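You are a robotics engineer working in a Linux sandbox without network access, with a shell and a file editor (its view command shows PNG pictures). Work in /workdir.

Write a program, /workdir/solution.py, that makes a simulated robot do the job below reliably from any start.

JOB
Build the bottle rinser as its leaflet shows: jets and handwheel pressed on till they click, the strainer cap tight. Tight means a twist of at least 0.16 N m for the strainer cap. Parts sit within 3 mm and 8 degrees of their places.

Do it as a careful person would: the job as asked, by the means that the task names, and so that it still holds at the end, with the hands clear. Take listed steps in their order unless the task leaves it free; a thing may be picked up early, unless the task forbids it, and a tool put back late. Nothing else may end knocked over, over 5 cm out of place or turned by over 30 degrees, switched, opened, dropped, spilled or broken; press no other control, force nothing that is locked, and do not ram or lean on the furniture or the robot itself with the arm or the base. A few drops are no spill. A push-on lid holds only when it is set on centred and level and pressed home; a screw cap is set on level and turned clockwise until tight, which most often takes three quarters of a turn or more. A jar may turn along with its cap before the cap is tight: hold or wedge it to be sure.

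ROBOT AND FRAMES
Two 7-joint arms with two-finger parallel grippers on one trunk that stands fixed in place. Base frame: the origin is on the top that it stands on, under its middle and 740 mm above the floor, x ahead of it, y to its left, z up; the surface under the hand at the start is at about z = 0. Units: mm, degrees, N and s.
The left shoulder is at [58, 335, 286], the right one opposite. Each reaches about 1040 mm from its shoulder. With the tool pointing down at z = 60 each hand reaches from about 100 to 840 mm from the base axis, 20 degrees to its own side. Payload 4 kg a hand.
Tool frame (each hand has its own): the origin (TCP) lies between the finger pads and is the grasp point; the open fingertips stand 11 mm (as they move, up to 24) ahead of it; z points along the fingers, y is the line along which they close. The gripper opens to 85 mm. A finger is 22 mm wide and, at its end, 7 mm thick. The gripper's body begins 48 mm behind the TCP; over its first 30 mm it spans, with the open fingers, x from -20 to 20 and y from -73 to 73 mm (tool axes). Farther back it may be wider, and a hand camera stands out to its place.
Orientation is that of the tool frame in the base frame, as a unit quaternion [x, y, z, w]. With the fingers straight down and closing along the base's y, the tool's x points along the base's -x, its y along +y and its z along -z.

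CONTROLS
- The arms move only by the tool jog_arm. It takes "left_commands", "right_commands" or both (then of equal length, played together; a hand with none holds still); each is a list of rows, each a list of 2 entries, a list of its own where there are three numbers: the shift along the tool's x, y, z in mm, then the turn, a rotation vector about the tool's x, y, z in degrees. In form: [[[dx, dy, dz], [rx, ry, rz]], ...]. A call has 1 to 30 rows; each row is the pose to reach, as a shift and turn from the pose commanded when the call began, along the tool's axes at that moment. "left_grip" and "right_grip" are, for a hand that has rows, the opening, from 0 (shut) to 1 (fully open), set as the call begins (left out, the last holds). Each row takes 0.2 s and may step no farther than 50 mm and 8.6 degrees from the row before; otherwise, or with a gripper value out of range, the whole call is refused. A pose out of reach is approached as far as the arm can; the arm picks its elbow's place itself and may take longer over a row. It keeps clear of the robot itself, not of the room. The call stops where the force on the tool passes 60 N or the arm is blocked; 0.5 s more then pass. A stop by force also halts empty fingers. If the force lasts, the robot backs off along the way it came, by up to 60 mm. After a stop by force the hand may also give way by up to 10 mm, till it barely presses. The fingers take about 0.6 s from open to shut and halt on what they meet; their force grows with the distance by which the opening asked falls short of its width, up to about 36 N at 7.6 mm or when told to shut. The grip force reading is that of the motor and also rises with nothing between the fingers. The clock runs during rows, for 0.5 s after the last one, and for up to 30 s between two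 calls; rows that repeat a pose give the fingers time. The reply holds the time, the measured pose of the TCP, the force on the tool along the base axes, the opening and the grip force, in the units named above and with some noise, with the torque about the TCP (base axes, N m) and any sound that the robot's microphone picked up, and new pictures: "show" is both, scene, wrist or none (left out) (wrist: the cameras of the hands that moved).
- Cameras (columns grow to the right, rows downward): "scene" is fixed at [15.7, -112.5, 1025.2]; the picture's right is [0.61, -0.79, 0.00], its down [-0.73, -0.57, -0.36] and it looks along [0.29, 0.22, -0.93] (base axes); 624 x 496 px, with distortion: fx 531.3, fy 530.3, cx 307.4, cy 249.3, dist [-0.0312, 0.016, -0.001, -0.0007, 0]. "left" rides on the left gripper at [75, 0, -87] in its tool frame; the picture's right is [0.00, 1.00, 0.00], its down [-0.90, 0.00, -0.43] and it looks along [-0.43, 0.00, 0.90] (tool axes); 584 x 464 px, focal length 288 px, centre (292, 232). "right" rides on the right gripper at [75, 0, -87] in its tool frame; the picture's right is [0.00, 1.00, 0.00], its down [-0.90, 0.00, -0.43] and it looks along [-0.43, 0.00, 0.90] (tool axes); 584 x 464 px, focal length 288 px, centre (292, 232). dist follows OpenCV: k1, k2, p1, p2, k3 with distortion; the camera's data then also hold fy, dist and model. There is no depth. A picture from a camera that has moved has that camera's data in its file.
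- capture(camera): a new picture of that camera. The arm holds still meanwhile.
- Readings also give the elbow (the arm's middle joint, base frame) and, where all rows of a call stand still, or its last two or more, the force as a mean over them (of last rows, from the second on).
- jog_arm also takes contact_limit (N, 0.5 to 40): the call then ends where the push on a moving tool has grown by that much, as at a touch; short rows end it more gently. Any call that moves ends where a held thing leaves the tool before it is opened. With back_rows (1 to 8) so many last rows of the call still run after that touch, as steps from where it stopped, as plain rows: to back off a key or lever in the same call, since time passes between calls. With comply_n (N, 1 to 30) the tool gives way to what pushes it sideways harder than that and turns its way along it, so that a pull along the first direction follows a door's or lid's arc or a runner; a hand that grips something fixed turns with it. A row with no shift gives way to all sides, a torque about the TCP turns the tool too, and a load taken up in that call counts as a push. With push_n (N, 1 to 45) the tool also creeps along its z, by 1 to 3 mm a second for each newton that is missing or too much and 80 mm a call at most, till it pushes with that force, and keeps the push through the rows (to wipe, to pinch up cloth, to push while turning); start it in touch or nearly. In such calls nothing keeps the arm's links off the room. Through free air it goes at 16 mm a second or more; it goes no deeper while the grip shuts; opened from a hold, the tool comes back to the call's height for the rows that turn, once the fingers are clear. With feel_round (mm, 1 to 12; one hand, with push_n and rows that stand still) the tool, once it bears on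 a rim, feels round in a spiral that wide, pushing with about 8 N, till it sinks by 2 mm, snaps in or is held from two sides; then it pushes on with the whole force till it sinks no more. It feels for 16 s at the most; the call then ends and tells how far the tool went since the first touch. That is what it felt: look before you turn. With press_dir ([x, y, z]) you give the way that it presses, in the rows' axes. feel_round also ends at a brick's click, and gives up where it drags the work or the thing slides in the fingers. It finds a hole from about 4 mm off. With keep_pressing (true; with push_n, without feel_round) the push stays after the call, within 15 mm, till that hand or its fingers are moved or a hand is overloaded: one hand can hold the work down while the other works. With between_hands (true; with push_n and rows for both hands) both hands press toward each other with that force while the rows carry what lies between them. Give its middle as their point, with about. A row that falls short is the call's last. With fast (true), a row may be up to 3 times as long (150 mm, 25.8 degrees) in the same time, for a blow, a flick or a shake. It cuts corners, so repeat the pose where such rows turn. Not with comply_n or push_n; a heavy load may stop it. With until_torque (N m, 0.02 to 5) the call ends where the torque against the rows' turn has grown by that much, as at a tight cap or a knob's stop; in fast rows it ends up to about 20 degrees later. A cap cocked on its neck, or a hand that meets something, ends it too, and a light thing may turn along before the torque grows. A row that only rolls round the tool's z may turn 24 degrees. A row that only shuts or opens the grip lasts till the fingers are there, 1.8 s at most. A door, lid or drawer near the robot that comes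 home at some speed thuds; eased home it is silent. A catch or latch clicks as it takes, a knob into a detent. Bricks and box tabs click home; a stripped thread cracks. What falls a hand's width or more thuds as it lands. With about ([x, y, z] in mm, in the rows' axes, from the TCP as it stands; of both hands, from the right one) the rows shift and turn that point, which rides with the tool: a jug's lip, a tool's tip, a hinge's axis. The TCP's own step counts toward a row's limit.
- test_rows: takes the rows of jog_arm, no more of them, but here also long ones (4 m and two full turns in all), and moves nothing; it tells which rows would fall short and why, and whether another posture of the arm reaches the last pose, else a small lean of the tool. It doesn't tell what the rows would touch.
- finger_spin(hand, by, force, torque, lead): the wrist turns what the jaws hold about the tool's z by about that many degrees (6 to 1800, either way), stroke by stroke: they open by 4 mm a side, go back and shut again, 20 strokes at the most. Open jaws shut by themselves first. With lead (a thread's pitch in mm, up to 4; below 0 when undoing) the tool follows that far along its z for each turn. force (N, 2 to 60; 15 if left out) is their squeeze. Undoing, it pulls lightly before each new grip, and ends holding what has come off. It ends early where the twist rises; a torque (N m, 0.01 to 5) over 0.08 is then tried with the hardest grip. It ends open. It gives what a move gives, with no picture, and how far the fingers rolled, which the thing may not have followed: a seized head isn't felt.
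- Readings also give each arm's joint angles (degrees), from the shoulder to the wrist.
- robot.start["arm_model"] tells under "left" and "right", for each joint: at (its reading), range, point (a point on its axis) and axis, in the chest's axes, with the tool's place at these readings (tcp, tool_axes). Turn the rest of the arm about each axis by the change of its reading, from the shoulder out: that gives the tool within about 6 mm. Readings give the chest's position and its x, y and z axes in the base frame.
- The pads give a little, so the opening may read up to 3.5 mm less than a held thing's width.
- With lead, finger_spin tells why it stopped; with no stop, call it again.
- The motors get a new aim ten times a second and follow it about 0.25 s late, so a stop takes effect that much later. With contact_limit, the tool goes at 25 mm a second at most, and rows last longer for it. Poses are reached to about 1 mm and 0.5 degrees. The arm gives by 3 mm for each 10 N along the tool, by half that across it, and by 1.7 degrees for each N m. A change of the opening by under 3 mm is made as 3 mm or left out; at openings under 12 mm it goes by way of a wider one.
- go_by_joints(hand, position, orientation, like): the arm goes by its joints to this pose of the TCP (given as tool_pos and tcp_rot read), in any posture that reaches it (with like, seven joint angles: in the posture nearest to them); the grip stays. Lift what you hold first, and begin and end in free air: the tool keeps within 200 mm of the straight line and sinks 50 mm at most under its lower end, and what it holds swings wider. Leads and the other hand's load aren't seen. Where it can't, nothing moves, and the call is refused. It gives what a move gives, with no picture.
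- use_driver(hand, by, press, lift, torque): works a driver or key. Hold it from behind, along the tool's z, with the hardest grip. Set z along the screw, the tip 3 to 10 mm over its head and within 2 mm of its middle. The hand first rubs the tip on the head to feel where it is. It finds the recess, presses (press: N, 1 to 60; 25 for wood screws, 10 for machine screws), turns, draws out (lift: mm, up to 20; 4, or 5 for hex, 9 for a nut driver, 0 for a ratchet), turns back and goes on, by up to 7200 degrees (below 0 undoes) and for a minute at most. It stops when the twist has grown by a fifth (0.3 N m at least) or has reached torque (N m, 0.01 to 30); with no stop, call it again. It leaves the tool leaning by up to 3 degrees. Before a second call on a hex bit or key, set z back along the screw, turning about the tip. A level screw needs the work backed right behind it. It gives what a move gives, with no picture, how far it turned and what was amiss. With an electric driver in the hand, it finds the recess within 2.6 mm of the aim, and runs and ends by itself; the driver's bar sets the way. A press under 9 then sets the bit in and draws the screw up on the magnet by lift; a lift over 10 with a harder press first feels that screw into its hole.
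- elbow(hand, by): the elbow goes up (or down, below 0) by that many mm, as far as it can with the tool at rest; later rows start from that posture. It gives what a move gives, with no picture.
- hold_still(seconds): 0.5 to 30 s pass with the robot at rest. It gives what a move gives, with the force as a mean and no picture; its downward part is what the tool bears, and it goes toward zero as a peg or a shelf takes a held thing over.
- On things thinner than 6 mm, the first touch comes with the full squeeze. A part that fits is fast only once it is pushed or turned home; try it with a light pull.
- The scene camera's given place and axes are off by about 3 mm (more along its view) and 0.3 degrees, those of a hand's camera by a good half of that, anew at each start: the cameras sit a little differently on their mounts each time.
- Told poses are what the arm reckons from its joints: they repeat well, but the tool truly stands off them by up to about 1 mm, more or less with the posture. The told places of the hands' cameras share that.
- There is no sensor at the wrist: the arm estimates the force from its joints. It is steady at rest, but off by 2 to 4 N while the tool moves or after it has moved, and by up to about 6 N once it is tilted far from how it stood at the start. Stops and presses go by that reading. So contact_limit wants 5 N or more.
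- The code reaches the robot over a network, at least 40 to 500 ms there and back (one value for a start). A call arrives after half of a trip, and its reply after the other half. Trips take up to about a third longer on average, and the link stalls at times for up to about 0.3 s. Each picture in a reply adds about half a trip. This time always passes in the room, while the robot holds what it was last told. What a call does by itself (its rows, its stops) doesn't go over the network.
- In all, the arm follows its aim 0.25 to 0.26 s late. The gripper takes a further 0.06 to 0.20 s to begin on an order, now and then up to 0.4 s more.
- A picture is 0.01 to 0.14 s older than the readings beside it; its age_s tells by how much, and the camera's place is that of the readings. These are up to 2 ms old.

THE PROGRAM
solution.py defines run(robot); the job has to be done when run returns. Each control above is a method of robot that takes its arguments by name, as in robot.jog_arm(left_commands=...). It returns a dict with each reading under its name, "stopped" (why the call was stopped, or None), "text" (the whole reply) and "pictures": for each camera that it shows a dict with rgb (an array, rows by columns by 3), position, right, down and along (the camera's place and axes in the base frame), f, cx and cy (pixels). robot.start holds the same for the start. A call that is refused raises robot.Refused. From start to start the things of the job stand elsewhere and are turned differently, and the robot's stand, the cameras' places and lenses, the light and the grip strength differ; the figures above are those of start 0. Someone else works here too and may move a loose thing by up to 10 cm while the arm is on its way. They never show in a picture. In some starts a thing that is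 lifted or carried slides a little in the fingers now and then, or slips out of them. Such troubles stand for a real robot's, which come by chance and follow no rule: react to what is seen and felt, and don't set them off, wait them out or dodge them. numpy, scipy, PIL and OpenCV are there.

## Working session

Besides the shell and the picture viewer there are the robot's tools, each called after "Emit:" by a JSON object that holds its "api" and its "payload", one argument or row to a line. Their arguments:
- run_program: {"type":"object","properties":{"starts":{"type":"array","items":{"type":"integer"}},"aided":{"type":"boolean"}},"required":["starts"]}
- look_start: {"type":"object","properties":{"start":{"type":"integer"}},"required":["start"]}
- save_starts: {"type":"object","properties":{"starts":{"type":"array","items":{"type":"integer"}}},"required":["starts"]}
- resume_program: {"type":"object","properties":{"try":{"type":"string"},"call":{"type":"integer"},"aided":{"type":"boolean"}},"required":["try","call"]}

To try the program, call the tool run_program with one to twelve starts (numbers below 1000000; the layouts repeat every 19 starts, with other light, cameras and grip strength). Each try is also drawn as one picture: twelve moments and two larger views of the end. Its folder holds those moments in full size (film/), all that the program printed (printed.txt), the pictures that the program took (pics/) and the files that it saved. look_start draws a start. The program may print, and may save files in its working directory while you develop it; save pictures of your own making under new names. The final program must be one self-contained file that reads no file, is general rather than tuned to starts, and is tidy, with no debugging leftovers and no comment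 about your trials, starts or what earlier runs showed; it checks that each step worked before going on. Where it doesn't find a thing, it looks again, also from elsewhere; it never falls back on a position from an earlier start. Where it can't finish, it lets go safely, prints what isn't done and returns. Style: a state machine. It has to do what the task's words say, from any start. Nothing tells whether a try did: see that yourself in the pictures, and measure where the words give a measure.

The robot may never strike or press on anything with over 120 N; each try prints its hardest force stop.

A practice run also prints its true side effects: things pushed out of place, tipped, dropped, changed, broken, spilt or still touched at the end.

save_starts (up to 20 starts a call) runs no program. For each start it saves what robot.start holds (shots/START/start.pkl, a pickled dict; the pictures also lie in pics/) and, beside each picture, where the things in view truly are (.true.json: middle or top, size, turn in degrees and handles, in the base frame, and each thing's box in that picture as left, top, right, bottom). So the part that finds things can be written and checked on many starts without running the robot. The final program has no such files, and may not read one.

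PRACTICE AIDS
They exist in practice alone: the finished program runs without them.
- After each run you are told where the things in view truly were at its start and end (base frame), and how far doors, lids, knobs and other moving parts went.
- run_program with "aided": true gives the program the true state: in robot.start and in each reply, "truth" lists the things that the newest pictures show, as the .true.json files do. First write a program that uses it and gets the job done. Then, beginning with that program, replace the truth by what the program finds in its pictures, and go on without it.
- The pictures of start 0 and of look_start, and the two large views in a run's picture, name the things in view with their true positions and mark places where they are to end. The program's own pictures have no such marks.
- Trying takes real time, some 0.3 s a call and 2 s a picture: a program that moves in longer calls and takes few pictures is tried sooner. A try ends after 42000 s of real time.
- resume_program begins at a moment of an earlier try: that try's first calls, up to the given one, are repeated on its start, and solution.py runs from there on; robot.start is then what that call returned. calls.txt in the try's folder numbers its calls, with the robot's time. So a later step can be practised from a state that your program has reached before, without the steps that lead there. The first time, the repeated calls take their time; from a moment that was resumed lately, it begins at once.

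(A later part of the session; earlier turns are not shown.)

```bash
cd /workdir && cat src/b_shapes.py
```

```text
# ---------------------------------------------------------------- shapes

class Lathe:
    """A body of revolution about z.

    A profile row is (radius, height, weight of the edge there, colour of the face that follows),
    going round counterclockwise.
    """

    def __init__(self, profile):
        self.rz = np.array([row[:2] for row in profile], float)
        self.edge_weights = [row[2] for row in profile]
        self.colours = [row[3] for row in profile]
        self.radius, self.height = self.rz.max(0)
        self.middle = np.array([0.0, 0.0, self.height / 2])
        solid = np.zeros((int(self.height * 4) + 9, int(self.radius * 4) + 9), np.uint8)
        cv2.fillPoly(solid, [np.round(self.rz * 4 + 4).astype(np.int32)], 1)
        solid[:, :4] = solid[:, 4:5]
        self.solid = cv2.erode(solid, np.ones((3, 3), np.uint8)) > 0
        self.skin = self.faces(1.2)[0]
        self.seen = {}

    def sides(self):
        for a, b, colour in zip(self.rz, np.roll(self.rz, -1, 0), self.colours):
            if a[0] + b[0] > 0:
                yield a, b, unit((b[1] - a[1], a[0] - b[0])), colour

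    @staticmethod
    def circle(r, z, step):
        count = max(8, 4 * int(np.ceil(np.pi * r / 2 / step)))
        spokes = heading(np.arange(count) * 360.0 / count)
        return r * spokes + z * UP, spokes

    def faces(self, step):
        points, normals, colours = [], [], []
        for a, b, normal, colour in self.sides():
            count = int(np.ceil(np.linalg.norm(b - a) / step))
            for r, z in a + (np.arange(count)[:, None] + 0.5) / count * (b - a):
                ring, spokes = self.circle(r, z, step)
                points.append(ring)
                normals.append(normal[0] * spokes + normal[1] * UP)
                colours += [colour] * len(ring)
        return np.concatenate(points), np.concatenate(normals), np.array(colours)

    def visible(self, points, eye):
        reach = np.arange(1.0, np.hypot(2 * self.radius, self.height), 1.0)
        path = points[:, None] + unit(eye - points)[:, None] * reach[:, None]
        row = np.clip(np.round(path[..., 2] * 4 + 4).astype(int), 0, self.solid.shape[0] - 1)
        col = np.clip(np.round(np.hypot(path[..., 0], path[..., 1]) * 4 + 4).astype(int), 0, self.solid.shape[1] - 1)
        return ~self.solid[row, col].any(1)

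    def trace(self, eye):
        """The edges and coloured faces that an eye in the x-z plane sees."""
        step = 2.5
        points, tangents, weights = [], [], []
        for (r, z), weight in zip(self.rz, self.edge_weights):
            if weight:
                ring, spokes = self.circle(r, z, min(step, r / 3))
                points.append(ring)
                tangents.append(np.cross(UP, spokes))
                weights.append(np.full(len(ring), weight))
        for a, b, normal, _ in self.sides():
            count = int(round(np.linalg.norm(b - a) / step))
            if normal[0] < 0.1 or not count:
                continue
            r, z = (a + (np.arange(count)[:, None] + 0.5) / count * (b - a)).T
            cosine = (r - normal[1] * (eye[2] - z) / normal[0]) / max(eye[0], 1e-6)
            keep = np.abs(cosine) < 1
            for sign in (-1, 1):
                spokes = heading(sign * np.degrees(np.arccos(cosine[keep])))
                points.append(r[keep, None] * spokes + z[keep, None] * UP)
                tangents.append(normal[0] * UP - normal[1] * spokes)
                weights.append(np.ones(len(spokes)))
        points, tangents, weights = map(np.concatenate, (points, tangents, weights))
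        keep = self.visible(points, eye)
        spots, normals, colours = self.faces(4.0)
        facing = np.sum(normals * unit(eye - spots), 1)
        shown = (facing > 0.4) & (colours != "")
        shown[shown] = self.visible(spots[shown], eye)
        return points[keep], tangents[keep], weights[keep], spots[shown], colours[shown]

    def outline(self, eye):
        """Edge points, their tangents and weights, then face points and their colours."""
        offset = eye - self.middle
        key = int(round(angle(offset, UP) / 2)), int(round(6 * np.log(np.linalg.norm(offset))))
        if key not in self.seen:
            tilt = np.radians(2.0 * key[0])
            self.seen[key] = self.trace(self.middle + np.exp(key[1] / 6) * np.array([np.sin(tilt), 0, np.cos(tilt)]))
        points, tangents, weights, spots, colours = self.seen[key]
        spin = frame(UP, eye).T
        return points @ spin, tangents @ spin, weights, spots @ spin, colours


class Wire:
    """A shape made of straight edges, with bodies of revolution standing on it."""

    def __init__(self, corners, step, posts=()):
        corners = np.array(corners, float)
        points, tangents = [], []
        for a, b in zip(corners, np.roll(corners, -1, 0)):
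            count = int(np.linalg.norm(b - a) / step)
            points.append(a + (np.arange(count)[:, None] + 0.5) / count * (b - a))
            tangents.append(np.tile(unit(b - a), (count, 1)))
        self.corners, self.posts = corners, posts
        self.points, self.tangents = np.concatenate(points), np.concatenate(tangents)
        self.middle = corners.mean(0)

    def outline(self, eye):
        found = [(self.points, self.tangents, np.full(len(self.points), 0.5 if self.posts else 1.0))]
        for post, place in self.posts:
            points, tangents, weights = post.outline(eye - place)[:3]
            found.append((points + place, tangents, weights))
        return tuple(map(np.concatenate, zip(*found))) + (np.zeros((0, 3)), np.array([]))


def rectangle(dx, dy, z=0.0):
    return [(-dx, -dy, z), (dx, -dy, z), (dx, dy, z), (-dx, dy, z)]


# The base's frame lies in the middle of its plate's top, the board's in the middle of its top.
PLATE_Z, RACK_Z, BOARD_Z = 38.0, 28.0, 12.0
BOSS = Lathe([(0, 0, 0, ""), (9, 0, 0.5, ""), (9, 11.7, 0.5, ""), (8, 12.2, 0, ""), (4.1, 12.2, 1, ""), (4.1, 2, 0, ""),
              (0, 2, 0, "")])
HOUSING = Lathe([(0, 0, 0, ""), (19.1, 0, 0.5, ""), (19.1, 11.5, 0.5, ""), (12.7, 12, 0, ""), (12.7, 21.4, 0.7, ""),
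                 (12, 22.4, 0, ""), (10.2, 22.4, 0.7, ""), (10.2, 4, 0, ""), (0, 4, 0, "")])
STEM = Lathe([(0, 0, 0, ""), (3.5, 0, 0.5, ""), (3.5, 9.7, 1, ""), (0, 9.7, 0, "")])
BOSS_PLACES = [np.array([x, y, 0.0]) for x in (43.1, -43.1) for y in (71.0, -15.2)]
HOUSING_PLACE = np.array([45.0, -88.0, 0.0])
STEM_PLACE = np.array([-43.0, -88.0, 10.0])


def base_shape(fitted=()):
    """The base with parts (shape, place) fitted on it; each stands in for what it covers."""
    bare = [(BOSS, place) for place in BOSS_PLACES] + [(HOUSING, HOUSING_PLACE), (STEM, STEM_PLACE)]
    posts = {tuple(place[:2]): (shape, place) for shape, place in [*bare, *fitted]}
    return Wire(rectangle(82, 113, -1.5), 4.0, list(posts.values()))


SHAPES = {
    "strainer": Lathe([(5.6, 0, 1, "pale"), (9, 0, 1, ""), (9, 3.7, 0.5, ""), (8.6, 3.7, 0, "dim"), (8.6, 30.3, 0, ""),
                       (9, 30.3, 0.5, ""), (9, 34, 1, "pale"), (5.6, 34, 1, "dim")]),
    "cap": Lathe([(13.5, 0, 1, ""), (17.2, 0, 1, "dark"), (17.2, 26, 0.7, ""), (15.3, 28, 0.4, "plain"), (0, 28, 0, ""),
                  (0, 24, 0, "dark"), (13.5, 24, 0, "dark")]),
    "handwheel": Lathe([(3.5, 0, 0.3, "red"), (9.5, 0, 0.6, "red"), (9.5, 10, 0, "red"), (17.3, 10, 1, "red"),
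                        (17.3, 22, 1, "red"), (0, 22, 0, ""), (0, 11, 0, ""), (3.5, 11, 0, "")]),
    "seal": Lathe([(9, 0, 0.3, "blue"), (16.7, 0, 1, "blue"), (17.05, 9, 1, "blue"), (9, 9, 0.7, "blue")]),
    "cone": Lathe([(9.2, 0, 0.3, "white"), (17.3, 0, 0.7, "white"), (26, 12.5, 0.2, "white"), (26, 28, 1, "white"),
                   (23, 28, 1, "white"), (23, 14, 0, "white"), (15.5, 5, 0, "white"), (9.2, 5, 0.7, "")]),
    "jet": Lathe([(0, 0, 0, ""), (3.6, 0, 0.3, ""), (3.6, 11, 0, "grey"), (12, 11, 1, "grey"), (12, 14, 0.7, "grey"),
                  (9.5, 15.5, 0, "grey"), (6.5, 15.5, 0, "grey"), (6.5, 67, 1, "orange"), (6.9, 74.5, 0, "orange"),
                  (2.6, 80, 0.7, ""), (0, 80, 0, "")]),
    "base": base_shape(),
    "board": Wire(rectangle(130, 350), 10.0),
    "leaflet": Wire([(0, -210, 2), (188, -210, 262), (188, 210, 262), (0, 210, 2)], 8.0),
}


class Thing:
    """A shape at a pose."""

    def __init__(self, kind, pos, rot, shape=None):
        self.kind, self.shape = kind, shape or SHAPES[kind]
        self.pos, self.rot = np.array(pos, float), np.array(rot, float)
        self.score, self.setbacks = 0.0, 0

    @classmethod
    def about(cls, kind, centre, axis):
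        return cls(kind, centre - SHAPES[kind].middle[2] * axis, frame(axis))

    @property
    def axis(self):
        return self.rot[:, 2]

    @property
    def centre(self):
        return self.at(self.shape.middle)

    def at(self, local):
        return self.pos + np.asarray(local, float) @ self.rot.T

    def moved(self, pos, rot):
        return Thing(self.kind, pos + rot @ self.pos, rot @ self.rot, self.shape)

    def seen_from(self, pos, rot):
        return self.moved(-pos @ rot, rot.T)

    def shifted(self, shift):
        return Thing(self.kind, self.pos + shift, self.rot, self.shape)

    def flipped(self):
        return Thing.about(self.kind, self.centre, -self.axis)

    def hides(self, points, eye):
        """Which points a part hides from an eye, taking it as a row of balls."""
        height = self.shape.height
        radius = 8.0 if self.kind == "jet" else self.shape.radius + 1
        heights = np.linspace(min(radius, height / 2), max(height - radius, height / 2), int(height / radius) + 1)
        balls = self.pos + heights[:, None] * self.axis
        return (segment_distance(balls[:, None], eye, points) < radius).any(0)

    def outline(self, eye):
        points, tangents, weights, spots, colours = self.shape.outline((eye - self.pos) @ self.rot)
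        return self.at(points), tangents @ self.rot.T, weights, self.at(spots), colours


def finger_reach(width):
    """How far the fingertips stand ahead of the TCP at an opening."""
    return np.sqrt(57.5 ** 2 - (width / 2 - 5.7) ** 2) - 33.0


def finger_boxes(width, opened=None):
    """Boxes (low and high corner, tool frame) round pads, fingers and links, from one opening to a wider one."""
    opened = opened or width
    tip, inner, outer = finger_reach(width), width / 2, opened / 2
    boxes = [((-11, inner, tip - 37.5), (11, outer + 7.5, tip)),
             ((-8, outer + 7.5, tip - 37.5), (8, outer + 13, tip - 8)),
             ((-15, inner, tip - 48), (15, outer + 22, tip - 37.5)),
             ((-19, min(inner, 10), -50), (19, outer + 36, tip - 45)),
             ((-20, 0, -98), (20, max(68, outer + 32), -50))]
    boxes += [((lo[0], -hi[1], lo[2]), (hi[0], -lo[1], hi[2])) for lo, hi in boxes]
    return np.array(boxes, float)


WRIST_BOXES = np.array([((-35, -35, -200), (35, 35, -98)), ((-57, -19, -123), (-30, 19, -84)),
                        ((60, -16, -118), (97, 16, -82)), ((35, -46, -172), (82, 46, -143))], float)
```

```bash
cd /workdir && cat src/d_world.py
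```

```text
# ---------------------------------------------------------------- the bench

class Terrain:
    """A height map of the bench."""

    CELL = 2.0
    CORNER = np.array([-200.0, -900.0])
    CELLS = (550, 900)
    PLACES = np.moveaxis(np.indices(CELLS), 0, -1) * CELL + CORNER

    def __init__(self, heights=0.0, parts=()):
        self.heights = np.full(self.CELLS, heights, np.float32)
        self.grown = {}
        for part in parts:
            self.add_points(part.at(part.shape.skin))

    @classmethod
    def cells(cls, points):
        index = ((np.asarray(points)[..., :2] - cls.CORNER) / cls.CELL + 0.5).astype(int)
        return np.clip(index[..., 0], 0, cls.CELLS[0] - 1), np.clip(index[..., 1], 0, cls.CELLS[1] - 1)

    @classmethod
    def local(cls, thing):
        """The cells' places in the frame of an upright thing."""
        return (cls.PLACES - thing.pos[:2]) @ thing.rot[:2, :2]

    def add_points(self, points):
        np.maximum.at(self.heights, self.cells(points), points[:, 2].astype(np.float32))

    def add_block(self, thing, low, high):
        """A block in a thing's frame, from its low corner (x, y) to its high one (x, y, z)."""
        x, y = np.meshgrid(np.arange(low[0], high[0] + 0.1), np.arange(low[1], high[1] + 0.1))
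        self.add_points(thing.at(np.stack([x.ravel(), y.ravel(), np.full(x.size, high[2])], 1)))

    def widened(self, radius):
        """The map of the greatest heights within a radius."""
        if radius not in self.grown:
            size = 2 * int(round(radius / self.CELL)) + 1
            self.grown[radius] = cv2.dilate(self.heights, cv2.getStructuringElement(cv2.MORPH_ELLIPSE, (size, size)))
        return self.grown[radius]

    def height(self, points, radius=0):
        return self.widened(radius)[self.cells(points)]

    def gaps(self, thing):
        """The least and the most that a part may float over what lies under it, if it is placed to within 4 mm."""
        skin = thing.at(thing.shape.skin[::9])
        under = self.height(skin + 4.0 * heading(np.arange(0.0, 360.0, 60.0))[:, None])
        gaps = np.percentile(skin[:, 2] - under, 3, axis=1)
        return gaps.min(), gaps.max()

    def hides(self, points, eye):
        path = points + unit(eye - points) * np.array([5.0, 10.0, 17.0, 26.0])[:, None, None]
        return (path[..., 2] < self.height(path)).any(0)

    def meet(self, view, pixel, lift):
        """Where a pixel's ray first comes within lift of the ground."""
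        path = view.on_level(pixel, np.arange(140.0, -1.0, -2.0)[:, None])
        return path[np.argmax(path[:, 2] <= self.height(path) + lift)]


COUNTS = {"jet": 4, "seal": 4, "handwheel": 1, "cap": 1, "cone": 4, "strainer": 1}
FOUND = {"jet": 0.33, "seal": 0.4, "handwheel": 0.36, "cap": 0.45, "cone": 0.48, "strainer": 0.42}
SURE = {"jet": 0.48, "seal": 0.6, "handwheel": 0.5, "cap": 0.62, "cone": 0.68, "strainer": 0.62}


class Bench:
    """What is known of the bench: the fixed things, the loose parts and the fitted ones."""

    def __init__(self, shoulders):
        self.board = self.base = self.leaflet = self.cloth = None
        self.loose, self.fitted, self.refuted = [], {}, []
        self.stands = np.zeros(Terrain.CELLS)
        for centre, radius, top in [(shoulder[:2], 48, 340) for shoulder in shoulders] + [((12, 0), 62, 105)]:
            self.stands[np.linalg.norm(Terrain.PLACES - centre, axis=2) < radius] = top
        self.barred = self.stands > 0
        unexplored = np.maximum(140, 1.39 * (Terrain.PLACES[..., 0] - 440))
        self.fixed = np.maximum(self.stands, unexplored)
        # The level below which a part may lie that hasn't been seen.
        self.unseen = 100.0

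    def furnish(self, board, base, leaflet, cloth):
        self.board, self.base, self.leaflet, self.cloth = board, base, leaflet, cloth
        ground = Terrain(np.maximum(self.stands, 135 * cloth))
        ground.add_block(board, (-130, -350), (130, 350, 0))
        ground.add_block(board, (83, -306), (113, -110, RACK_Z - BOARD_Z))
        ground.add_block(base, (-82, -113), (82, 113, 0))
        ground.add_block(base, (82, -95), (104, -81, -5))
        ground.add_block(base, STEM_PLACE[:2] - 11, STEM_PLACE + (11, 11, 0))
        for post, place in SHAPES["base"].posts:
            ground.add_points(base.at(post.skin + place))
        behind, along = np.moveaxis(Terrain.local(leaflet), 2, 0)
        slope = np.where((behind > -1) & (np.abs(along) < 213), 2 + 1.39 * behind, 0)
        self.fixed = np.maximum(ground.heights, np.where(behind > 230, 900, slope))
        self.barred = (self.stands > 0) | cloth | (slope > 15) | (behind > 200)

    def refit_edges(self, views):
        """Places the board and the leaflet as near pictures show them, since an arm errs a little with its posture."""
        board, leaflet = (fit(thing, views, (1.5, 1.5, 0.05, 0.01, 0.01, 0.3), (5, 4, 3, 2), others=self.parts())
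                          for thing in (self.board, self.leaflet))
        self.furnish(board, self.base, leaflet, self.cloth)

    def parts(self, without=None):
        return [part for part in self.loose + list(self.fitted.values()) if part is not without]

    def terrain(self, without=None):
        return Terrain(self.fixed, self.parts(without))

    def lacking(self, kind):
        return COUNTS[kind] - sum(part.kind == kind for part in self.parts())

    def update(self, views, near=None):
        """Measures anew the loose parts that the pictures show, and seeks those that are lacking."""
        ground = Terrain(self.fixed, self.fitted.values())
        doubtful = []
        for part in list(self.loose):
            seeing = best_views(views, part.centre, 4)
            if len(seeing) < 2 or (near is not None and np.linalg.norm(part.centre - near) > 130):
                continue
            again = settle(part, seeing, ground, neighbours(part, self.parts(part)))
            if again.score > FOUND[part.kind]:
                part.pos, part.rot, part.score = again.pos, again.rot, again.score
            else:
                self.refuted.append(part)
            if again.score < SURE[part.kind]:
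                self.loose.remove(part)
                doubtful += [part] * (again.score > FOUND[part.kind])
        for kind in COUNTS:
            if self.lacking(kind):
                options = [part for part in doubtful if part.kind == kind]
                options += find_parts(kind, self.lacking(kind), views, ground, self.barred, self.parts())
                for part in sorted(options, key=self.belief, reverse=True):
                    if self.lacking(kind) and not any(overlaps(part, other) for other in self.parts()):
                        self.adopt(part, doubtful)
        self.unseen = 42.0

    def belief(self, part):
        """A part's score, less for an odd stance, a far place, or a place that a close look has refuted."""
        refuted = sum(old.kind == part.kind and overlaps(old, part) for old in self.refuted)
        odd = part.kind != "jet" and part.axis[2] < 0.9 and abs(part.axis[2]) > 0.15
        far = (np.abs((part.centre - self.board.pos) @ self.board.rot)[:2] > (270, 470)).any()
        return part.score * 0.7 ** refuted * 0.85 ** (int(odd) + int(far))

    def adopt(self, part, earlier):
        """Adds a loose part; one that lies where an earlier one lay carries on that one's record."""
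        for old in earlier:
            if old is not part and old.kind == part.kind and overlaps(old, part):
                old.pos, old.rot, old.score = part.pos, part.rot, part.score
                part = old
        self.loose.append(part)

    def free_spots(self, near, side):
        """Two roomy places, on the board or beside it, where a hand can put a part down."""
        heights = self.terrain().heights
        x, y = np.moveaxis(Terrain.PLACES, 2, 0)
        room = sum(ndimage.distance_transform_edt((np.abs(heights - level) < 1) & ~self.barred) for level in (0, BOARD_Z))
        merit = np.minimum(room * Terrain.CELL, 75) - 0.06 * np.hypot(x - near[0], y - near[1])
        merit[(x < 170) | (x > 470) | (side * y < -40) | (side * y > 440) | (np.hypot(x - 60, side * y - 335) < 190)] = -99
        spots = []
        for _ in range(2):
            cell = np.unravel_index(merit.argmax(), merit.shape)
            spots.append(np.append(Terrain.PLACES[cell], heights[cell]))
            merit[np.hypot(x - x[cell], y - y[cell]) < 70] = -99
        return spots


# ---------------------------------------------------------------- finding things

def stances(kind):
    """Directions that a loose part's axis may have."""
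    rings = {"jet": [(0, 1), (15, 8), (30, 16), (45, 24), (60, 30), (73, 36), (84, 40), (95, 48), (107, 36), (120, 24),
                     (140, 16), (160, 8)],
             "strainer": [(0, 1), (35, 8), (65, 12), (90, 16)],
             "seal": [(0, 1), (30, 8), (55, 10), (85, 8)],
             "cone": [(0, 1), (27, 8), (58, 12), (90, 12), (120, 10), (150, 8), (180, 1)]}
    rings = rings.get(kind, [(0, 1), (25, 6), (60, 12), (90, 16), (120, 12), (155, 6), (180, 1)])
    return np.concatenate([np.sin(np.radians(tilt)) * heading(np.arange(count) * 360.0 / count)
                           + np.cos(np.radians(tilt)) * UP for tilt, count in rings])


def slide(thing, view, radius):
    """Shifts a thing on its level, by up to radius, to where it matches a picture best."""
    points, tangents, weights, spots, colours = thing.outline(view.pos)
    if ((points - view.pos) @ view.rot[:, 2]).min() < 40:
        return thing
    uv = view.project(points)
    du, dv = unit(view.project(points + 0.1 * tangents) - uv).T
    middle = view.project(thing.centre)
    reach = int(radius * view.f / ((thing.centre - view.pos) @ view.rot[:, 2])) + 2
    low = np.floor(uv.min(0)).astype(int) - 2
    width, height = np.ceil(uv.max(0)).astype(int) + 3 - low
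    window = np.float32([[1, 0, reach - low[0]], [0, 1, reach - low[1]]])

    def match(image, pixels, values):
        pattern = np.zeros((height, width) + image.shape[2:], np.float32)
        col, row = (np.round(pixels).astype(int) - low).clip(0, (width - 1, height - 1)).T
        np.add.at(pattern, (row, col), values)
        patch = cv2.warpAffine(image, window, (width + 2 * reach, height + 2 * reach), flags=cv2.INTER_NEAREST)
        return cv2.matchTemplate(patch, pattern, cv2.TM_CCORR)

    doubled = np.stack([dv * dv - du * du, -2 * du * dv], 1) * (weights / weights.sum())[:, None]
    merit = cv2.GaussianBlur(match(view.grain(thing.kind), uv, doubled), (0, 0), 0.7)
    if len(spots):
        merit *= sum(match(view.colour(name), view.project(spots[colours == name]), 1.0 / len(spots))
                     for name in set(colours)) ** 2
    _, best, _, where = cv2.minMaxLoc(merit)
    found = thing.shifted(view.on_level(middle + where - reach, thing.centre[2]) - thing.centre)
    found.score = best
    return found


def agreement(thing, view, others=(), margin=2.0):
    """How well a picture bears a thing out (0 to 1), and the share of the thing that it shows."""
    _, uv, normals, weights, share = view.trace(thing, others, margin)
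    if len(uv) < 8:
        return 0.0, 0.0
    doubled = np.stack([normals[:, 0] ** 2 - normals[:, 1] ** 2, 2 * normals[:, 0] * normals[:, 1]], 1)
    along = np.sum(sample(view.grain(thing.kind), uv[None])[0] * doubled, 1)
    score = max(0.0, float(along @ weights / weights.sum()))
    spots, colours = thing.outline(view.pos)[3:]
    shown = view.shows(spots, margin)
    for other in others:
        shown &= ~other.hides(spots, view.pos)
    for name in set(colours[shown]):
        score *= float(sample(view.colour(name), view.project(spots[shown & (colours == name)])[None]).mean())
    return score, share


def judge(thing, views, others=(), least=2):
    """Sets a thing's score from the pictures that show enough of it, the better ones counting more."""
    scores = [score for score, share in (agreement(thing, view, others) for view in views) if share > 0.3]
    scores = sorted(scores + [0.0] * (least - len(scores)), reverse=True)
    thing.score = float(np.average(scores, weights=0.6 ** np.arange(len(scores))))
    return thing


def by_score(thing):
    return thing.score


def neighbours(thing, parts):
    return [part for part in parts if np.linalg.norm((part.centre - thing.centre)[:2]) < 100]


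def best_views(views, point, count, size=20.0):
    """The pictures that show a place whole, nearest and steepest first."""
    around = point + size * heading(np.arange(0.0, 360.0, 60.0))
    showing = [view for view in views if view.shows(around).all() and angle(view.pos - point, UP) < 58]
    return sorted(showing, key=lambda v: np.linalg.norm(v.pos - point) ** 2 / (v.pos[2] - point[2]))[:count]


def settle(thing, views, ground, others=()):
    """Fits a part to the pictures. It is taken to stand upright where that suits them nearly as well."""
    others = [ground, *others]
    ray = (views[0].pos - thing.centre) / (views[0].pos[2] - thing.centre[2])
    thing = max((judge(thing.shifted(rise * ray), views, others) for rise in (0, -4, 4, -8, 8)), key=by_score)
    options = [thing, thing.flipped()] if thing.kind == "cap" else [thing]
    thing = max((judge(fit(option, views, (5, 5, 5, 15, 15, 15), (4, 3, 3, 2, 2, 1.5), others=others), views, others)
                 for option in options), key=by_score)
    if thing.kind in ("seal", "strainer") and thing.axis[2] < 0:
        thing = judge(thing.flipped(), views, others)
    foot = ground.height(thing.centre + 7.0 * heading(np.arange(0.0, 360.0, 45.0)))
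    if thing.kind == "jet" or thing.axis[2] < 0.8 or np.ptp(foot) > 1:
        return thing
    upright = Thing(thing.kind, (*thing.centre[:2], foot[0]), np.eye(3))
    upright = judge(fit(upright, views, (5, 5, 0.3, 0.01, 0.01, 0.01), (4, 3, 2, 1.5), others=others), views, others)
    return upright if upright.score > 0.92 * thing.score else thing


def cue(kind, view):
    """A map of where a picture hints at a part of a kind, and the size in pixels of such a hint."""
    size = (9.0 if kind == "jet" else 1.4 * SHAPES[kind].radius) * view.f / view.pos[2]
    if ("cue", kind) not in view.cache:
        strength = {"seal": lambda: view.colour("blue"),
                    "handwheel": lambda: view.colour("red"),
                    "jet": lambda: view.colour("orange"),
                    "cap": lambda: 0.5 * view.colour("dark") * view.colour("grey"),
                    "cone": lambda: 1.5 * np.linalg.norm(view.grain(kind), axis=2) * view.colour("white"),
                    "strainer": lambda: np.linalg.norm(view.grain(kind), axis=2) * view.colour("pale")}[kind]()
        view.cache["cue", kind] = cv2.GaussianBlur(strength, (0, 0), 0.5 * size)
    return view.cache["cue", kind], size


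def hints(kind, view, ground, barred):
    """The places and pixels at which a picture hints at a part of a kind."""
    strength, size = cue(kind, view)
    peaks = (strength == ndimage.maximum_filter(strength, int(size) + 3)) & (strength > 0.22)
    found = []
    for pixel in np.argwhere(peaks)[:200, ::-1]:
        point = ground.meet(view, pixel, 12.0)
        if (angle(view.pos - point, UP) < 52 and not barred[Terrain.cells(point)] and view.shows(point[None], 6.0)[0]
                and all(np.linalg.norm(point - other) > 8 for other, _ in found)):
            found.append((point, pixel))
    return found


def jet_guesses(view, pixel, views, ground):
    """Poses of a jet whose orange tip shows at a pixel; the other pictures tell the tip's height."""
    path = view.on_level(pixel, np.arange(4.0, 135.0, 2.0)[:, None])
    seen = np.array([other.shows(path) for other in views])
    orange = np.array([sample(cue("jet", other)[0], other.project(path)[None])[0] for other in views])
    tip = path[np.argmax((seen * (orange - 0.15)).sum(0))]
    jets = [Thing("jet", tip - 72.0 * axis, frame(axis)) for axis in stances("jet")]
    return [jet for jet in jets if rests(jet, ground, 5.0)]


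def guesses(kind, view, pixel, ground):
    """Poses, over all stances, of a part that rests on the ground where a pixel looks."""
    shape = SHAPES[kind]
    floor = float(ground.height(ground.meet(view, pixel, 12.0)))
    depths = [(axis, -((shape.skin[::7] - shape.middle) @ frame(axis)[2]).min()) for axis in stances(kind)]
    return [Thing.about(kind, view.on_level(pixel, floor + depth), axis) for axis, depth in depths]


def overlaps(a, b):
    """Whether two parts would take up the same room."""
    if a.kind == b.kind == "jet":
        return min(np.linalg.norm(a.at((0, 0, z)) - b.at((0, 0, z))) for z in (13, 40, 73)) < 9
    if a.kind != b.kind and "cone" in (a.kind, b.kind):
        return np.linalg.norm(a.centre - b.centre) < 6
    cores = [np.linspace(t.at((0, 0, 8)), t.at((0, 0, 73)), 14) if t.kind == "jet" else t.centre[None] for t in (a, b)]
    apart = np.linalg.norm(cores[0][:, None] - cores[1], axis=2).min()
    return apart < 0.6 * sum(6 if t.kind == "jet" else min(t.shape.radius, t.shape.height) for t in (a, b))


def rests(part, ground, slack=0.0):
    """Whether a part lies on the ground, or is a jet that stands in a hole."""
    stands_in_hole = part.kind == "jet" and part.axis[2] > 0.95
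    least, most = ground.gaps(part)
    return most > -5 - slack - 11 * stands_in_hole and least < 12 + slack


def find_parts(kind, wanted, views, ground, barred, known):
    """Parts of a kind that the pictures show, other than the known ones; upright ones are sought first."""
    found, seeds = [], []

    def explained(view, point):
        parts = [part for part in known if part.kind != "cone" or kind == "cone"]
        parts += [part for part in found if part.score > SURE[kind]]
        return any(part.hides((point + (point - view.pos) * (part.kind == kind))[None], view.pos)[0] for part in parts)

    hinted = [(view, point, pixel) for view in views for point, pixel in hints(kind, view, ground, barred)]
    for view, point, pixel in sorted(hinted, key=lambda seed: np.linalg.norm(seed[0].pos - seed[1])):
        if sum(np.linalg.norm(point - other) < 14 for _, other, _ in seeds) < 2 and not explained(view, point):
            options = jet_guesses(view, pixel, views, ground) if kind == "jet" else guesses(kind, view, pixel, ground)
            seeds.append((view, point, options))
    radius = {"jet": 4.0, "cone": 24.0}.get(kind, 12.0)
    for upright in (True, False):
        leads = [(view, point, sorted((slide(guess, view, radius) for guess in options
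                                       if (guess.axis[2] > 0.99) == upright), key=by_score, reverse=True)[:3])
                 for view, point, options in seeds if not explained(view, point)]
        leads = sorted((lead for lead in leads if lead[2]), key=lambda lead: -lead[2][0].score)
        for view, point, options in leads[:12 if upright else 30]:
            if sum(part.score > SURE[kind] for part in found) >= wanted:
                return found
            if explained(view, point):
                continue
            options = [settle(guess, [view] + [v for v in best_views(views, guess.centre, 4) if v is not view][:3],
                              ground) for guess in options if guess.score > 0.18]
            options = [part for part in options if part.score > FOUND[kind] and rests(part, ground)
                       and not any(overlaps(part, other) and other.score > part.score for other in found)]
            if options:
                part = max(options, key=by_score)
                found = [other for other in found if not overlaps(part, other)] + [part]
    return found


def colour_votes(views, name, level):
    """For each cell of the bench, the share of the pictures showing it in which it has a colour."""
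    cells = Terrain.PLACES[::2, ::2].reshape(-1, 2)
    points = np.column_stack([cells, np.full(len(cells), level)])
    votes, counts = np.zeros(len(points)), np.zeros(len(points))
    for view in views:
        shown = np.linalg.norm(points - view.pos, axis=1) < 1.7 * view.pos[2]
        shown[shown] = view.shows(points[shown], 8.0)
        col, row = np.round(view.project(points[shown])).astype(int).T
        votes[shown] += view.colour(name)[row, col]
        counts[shown] += 1
    share = (votes / np.maximum(counts, 1)).reshape(Terrain.CELLS[0] // 2, -1)
    return np.kron(share, np.ones((2, 2)))


def find_board(views, yellow):
    labels, count = ndimage.label(yellow)
    if not count:
        return None
    patch = labels == np.argmax(np.bincount(labels[yellow]))
    centre, size, degrees = cv2.minAreaRect(Terrain.PLACES[patch].astype(np.float32))
    if abs(max(size) - 700) > 40 or abs(min(size) - 260) > 40:
        return None
    yaw = (degrees + (90 if size[0] > size[1] else 0) + 90) % 180 - 90
    board = Thing("board", (*centre, BOARD_Z), turn(UP, yaw))
    return fit(board, views, (10, 10, 0.05, 0.01, 0.01, 3), (8, 6, 4, 3, 2))


def find_base(views, board, yellow, shape):
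    depth = ndimage.distance_transform_edt(~yellow & (np.abs(Terrain.local(board)) < (130, 350)).all(2))
    centre = np.append(Terrain.PLACES[depth > 0.9 * depth.max()].mean(0), PLATE_Z)
    seeing = best_views(views, centre, 4, 70.0)
    if not seeing:
        return None
    options = [slide(Thing("base", centre, turn(UP, yaw) @ board.rot, shape), seeing[0], 30.0)
               for yaw in np.arange(0.0, 360.0, 3.0)]
    base = fit(max(options, key=by_score), seeing, (10, 10, 0.5, 0.01, 0.01, 5), (5, 4, 3, 3, 2))
    return base if judge(base, seeing).score > 0.2 else None


def find_leaflet(views, board):
    """The leaflet leans back beyond the board; its lower edge is placed first, then its sides."""

    def contrast(leaflet, points, inward):
        total = []
        for view in views:
            inner, outer = leaflet.at(points + inward), leaflet.at(points - inward)
            shown = view.shows(inner, 6.0) & (np.linalg.norm(inner - view.pos, axis=1) < 450)
            if shown.any():
                pair = np.stack([view.project(inner[shown]), view.project(outer[shown])])
                total += list(np.clip(-np.diff(sample(view.log, pair)[..., 1], axis=0)[0], -0.4, 0.4))
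        return np.sum(total) / (len(total) + 5)

    def best(options, points, inward):
        return max(options, key=lambda leaflet: contrast(leaflet, points, inward))

    views = [view for view in views if view.shows(board.at([(190, y, 0) for y in range(-200, 201, 50)])).sum() > 1]
    lower, inward = np.array([(0, y, 2.0) for y in range(-140, 141, 20)]), np.array([2.5, 0, 1.5])
    leaflet = best([Thing("leaflet", board.at((x, 0, -BOARD_Z)), turn(UP, yaw) @ board.rot)
                    for x in range(140, 270, 3) for yaw in range(-8, 9)], lower, inward)
    if contrast(leaflet, lower, inward) < 0.05:
        return None
    ends = np.array([(0.723 * z, y, z + 2) for z in range(5, 120, 12) for y in (-210, 210)])
    leaflet = best([leaflet.shifted(y * leaflet.rot[:, 1]) for y in range(-180, 181, 3)], ends, ends * (0, -3 / 210, 0))
    return fit(leaflet, views, (3, 3, 0.1, 0.01, 0.01, 1), (2, 2, 1.5))


def find_furniture(views, assembly):
    """The board, the base, the leaflet and the cells under the cloth; None if one of the three isn't seen."""
    yellow = ndimage.binary_opening(colour_votes(views, "yellow", BOARD_Z) > 0.45, iterations=2)
    board = find_board(views, yellow)
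    base = board and find_base(views, board, yellow, assembly)
    leaflet = base and find_leaflet(views, board)
    cloth = ndimage.binary_opening(colour_votes(views, "blue", 45.0) > 0.4, iterations=14)
    return leaflet and (board, base, leaflet, ndimage.binary_dilation(cloth, iterations=8))


def held_pose(held, view, others, give):
    """Fits a held part (tool frame) to a picture; it may have slid and swung between the pads.

    One picture tells little of depth, so slides are taken to go downward. Of a squat part it tells little of a swing.
    give is how far the part may be expected to have been pushed up between the pads.
    """
    pos, rot = view.tool_pos, view.tool_rot
    down = unit(-rot[2] * (1, 0, 1))
    ways = np.stack([np.cross((0.0, 1.0, 0.0), down), (0.0, 1.0, 0.0), down], 1)
    pads = np.array([0.0, 0.0, finger_reach(SPECS[held.kind].width) - 8.0])
    squat = held.kind in ("cap", "handwheel", "seal")

    def fitted(guess, depth, swing):
        slack = (2.0, 0.5, depth, 0.7, swing, 0.7)
        return judge(fit(guess, [view], slack, (5, 4, 3, 2, 2, 1.5), rot @ ways, others, 1.0), [view], others, least=1)

    def sought(swings):
        guesses = [held.moved(pads - spin @ pads + ways @ (aside, 0, drop), spin).moved(pos, rot)
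                   for spin in turn((0.0, 1.0, 0.0), swings) for drop in range(-6, 13, 3) for aside in (0, -2.5, 2.5)]
        guesses.sort(key=lambda guess: -agreement(guess, view, others, 1.0)[0])
        return max((fitted(guess, 1.0, 0.3 if len(swings) == 1 else 3.0) for guess in guesses[:4]), key=by_score)

    best = fitted(held.moved(pos, rot), 0.15 + give, 0.2 if squat else 2.0)
    for swings, gain in ((np.zeros(1), 1.15), (np.arange(-30.0, 31.0, 6.0), 1.6 if squat else 1.15)):
        if best.score < 0.8 * max(held.score, SURE[held.kind]):
            best = max(best, sought(swings), key=lambda option: option.score * (gain if option is best else 1.0))
    found = best.seen_from(pos, rot)
    found.score = best.score
    return found


def seated_pose(home, rise, views, others):
    """Fits a part that was left on its seat, up to rise over its home and maybe askew."""
    options = [home.shifted(level * UP) for level in np.arange(0.0, rise + 3.0, 3.0)]
    options += [Thing.about(home.kind, home.centre + (rise - 3) * UP + 3 * way, unit(UP + 0.3 * way))
                for way in heading(np.arange(0.0, 360.0, 60.0))]
    options = sorted((judge(option, views, others) for option in options), key=by_score, reverse=True)[:4]
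    return max((judge(fit(option, views, (3, 3, 3, 8, 8, 8), (4, 3, 3, 2, 2, 1.5), others=others), views, others)
                for option in options), key=by_score)
```

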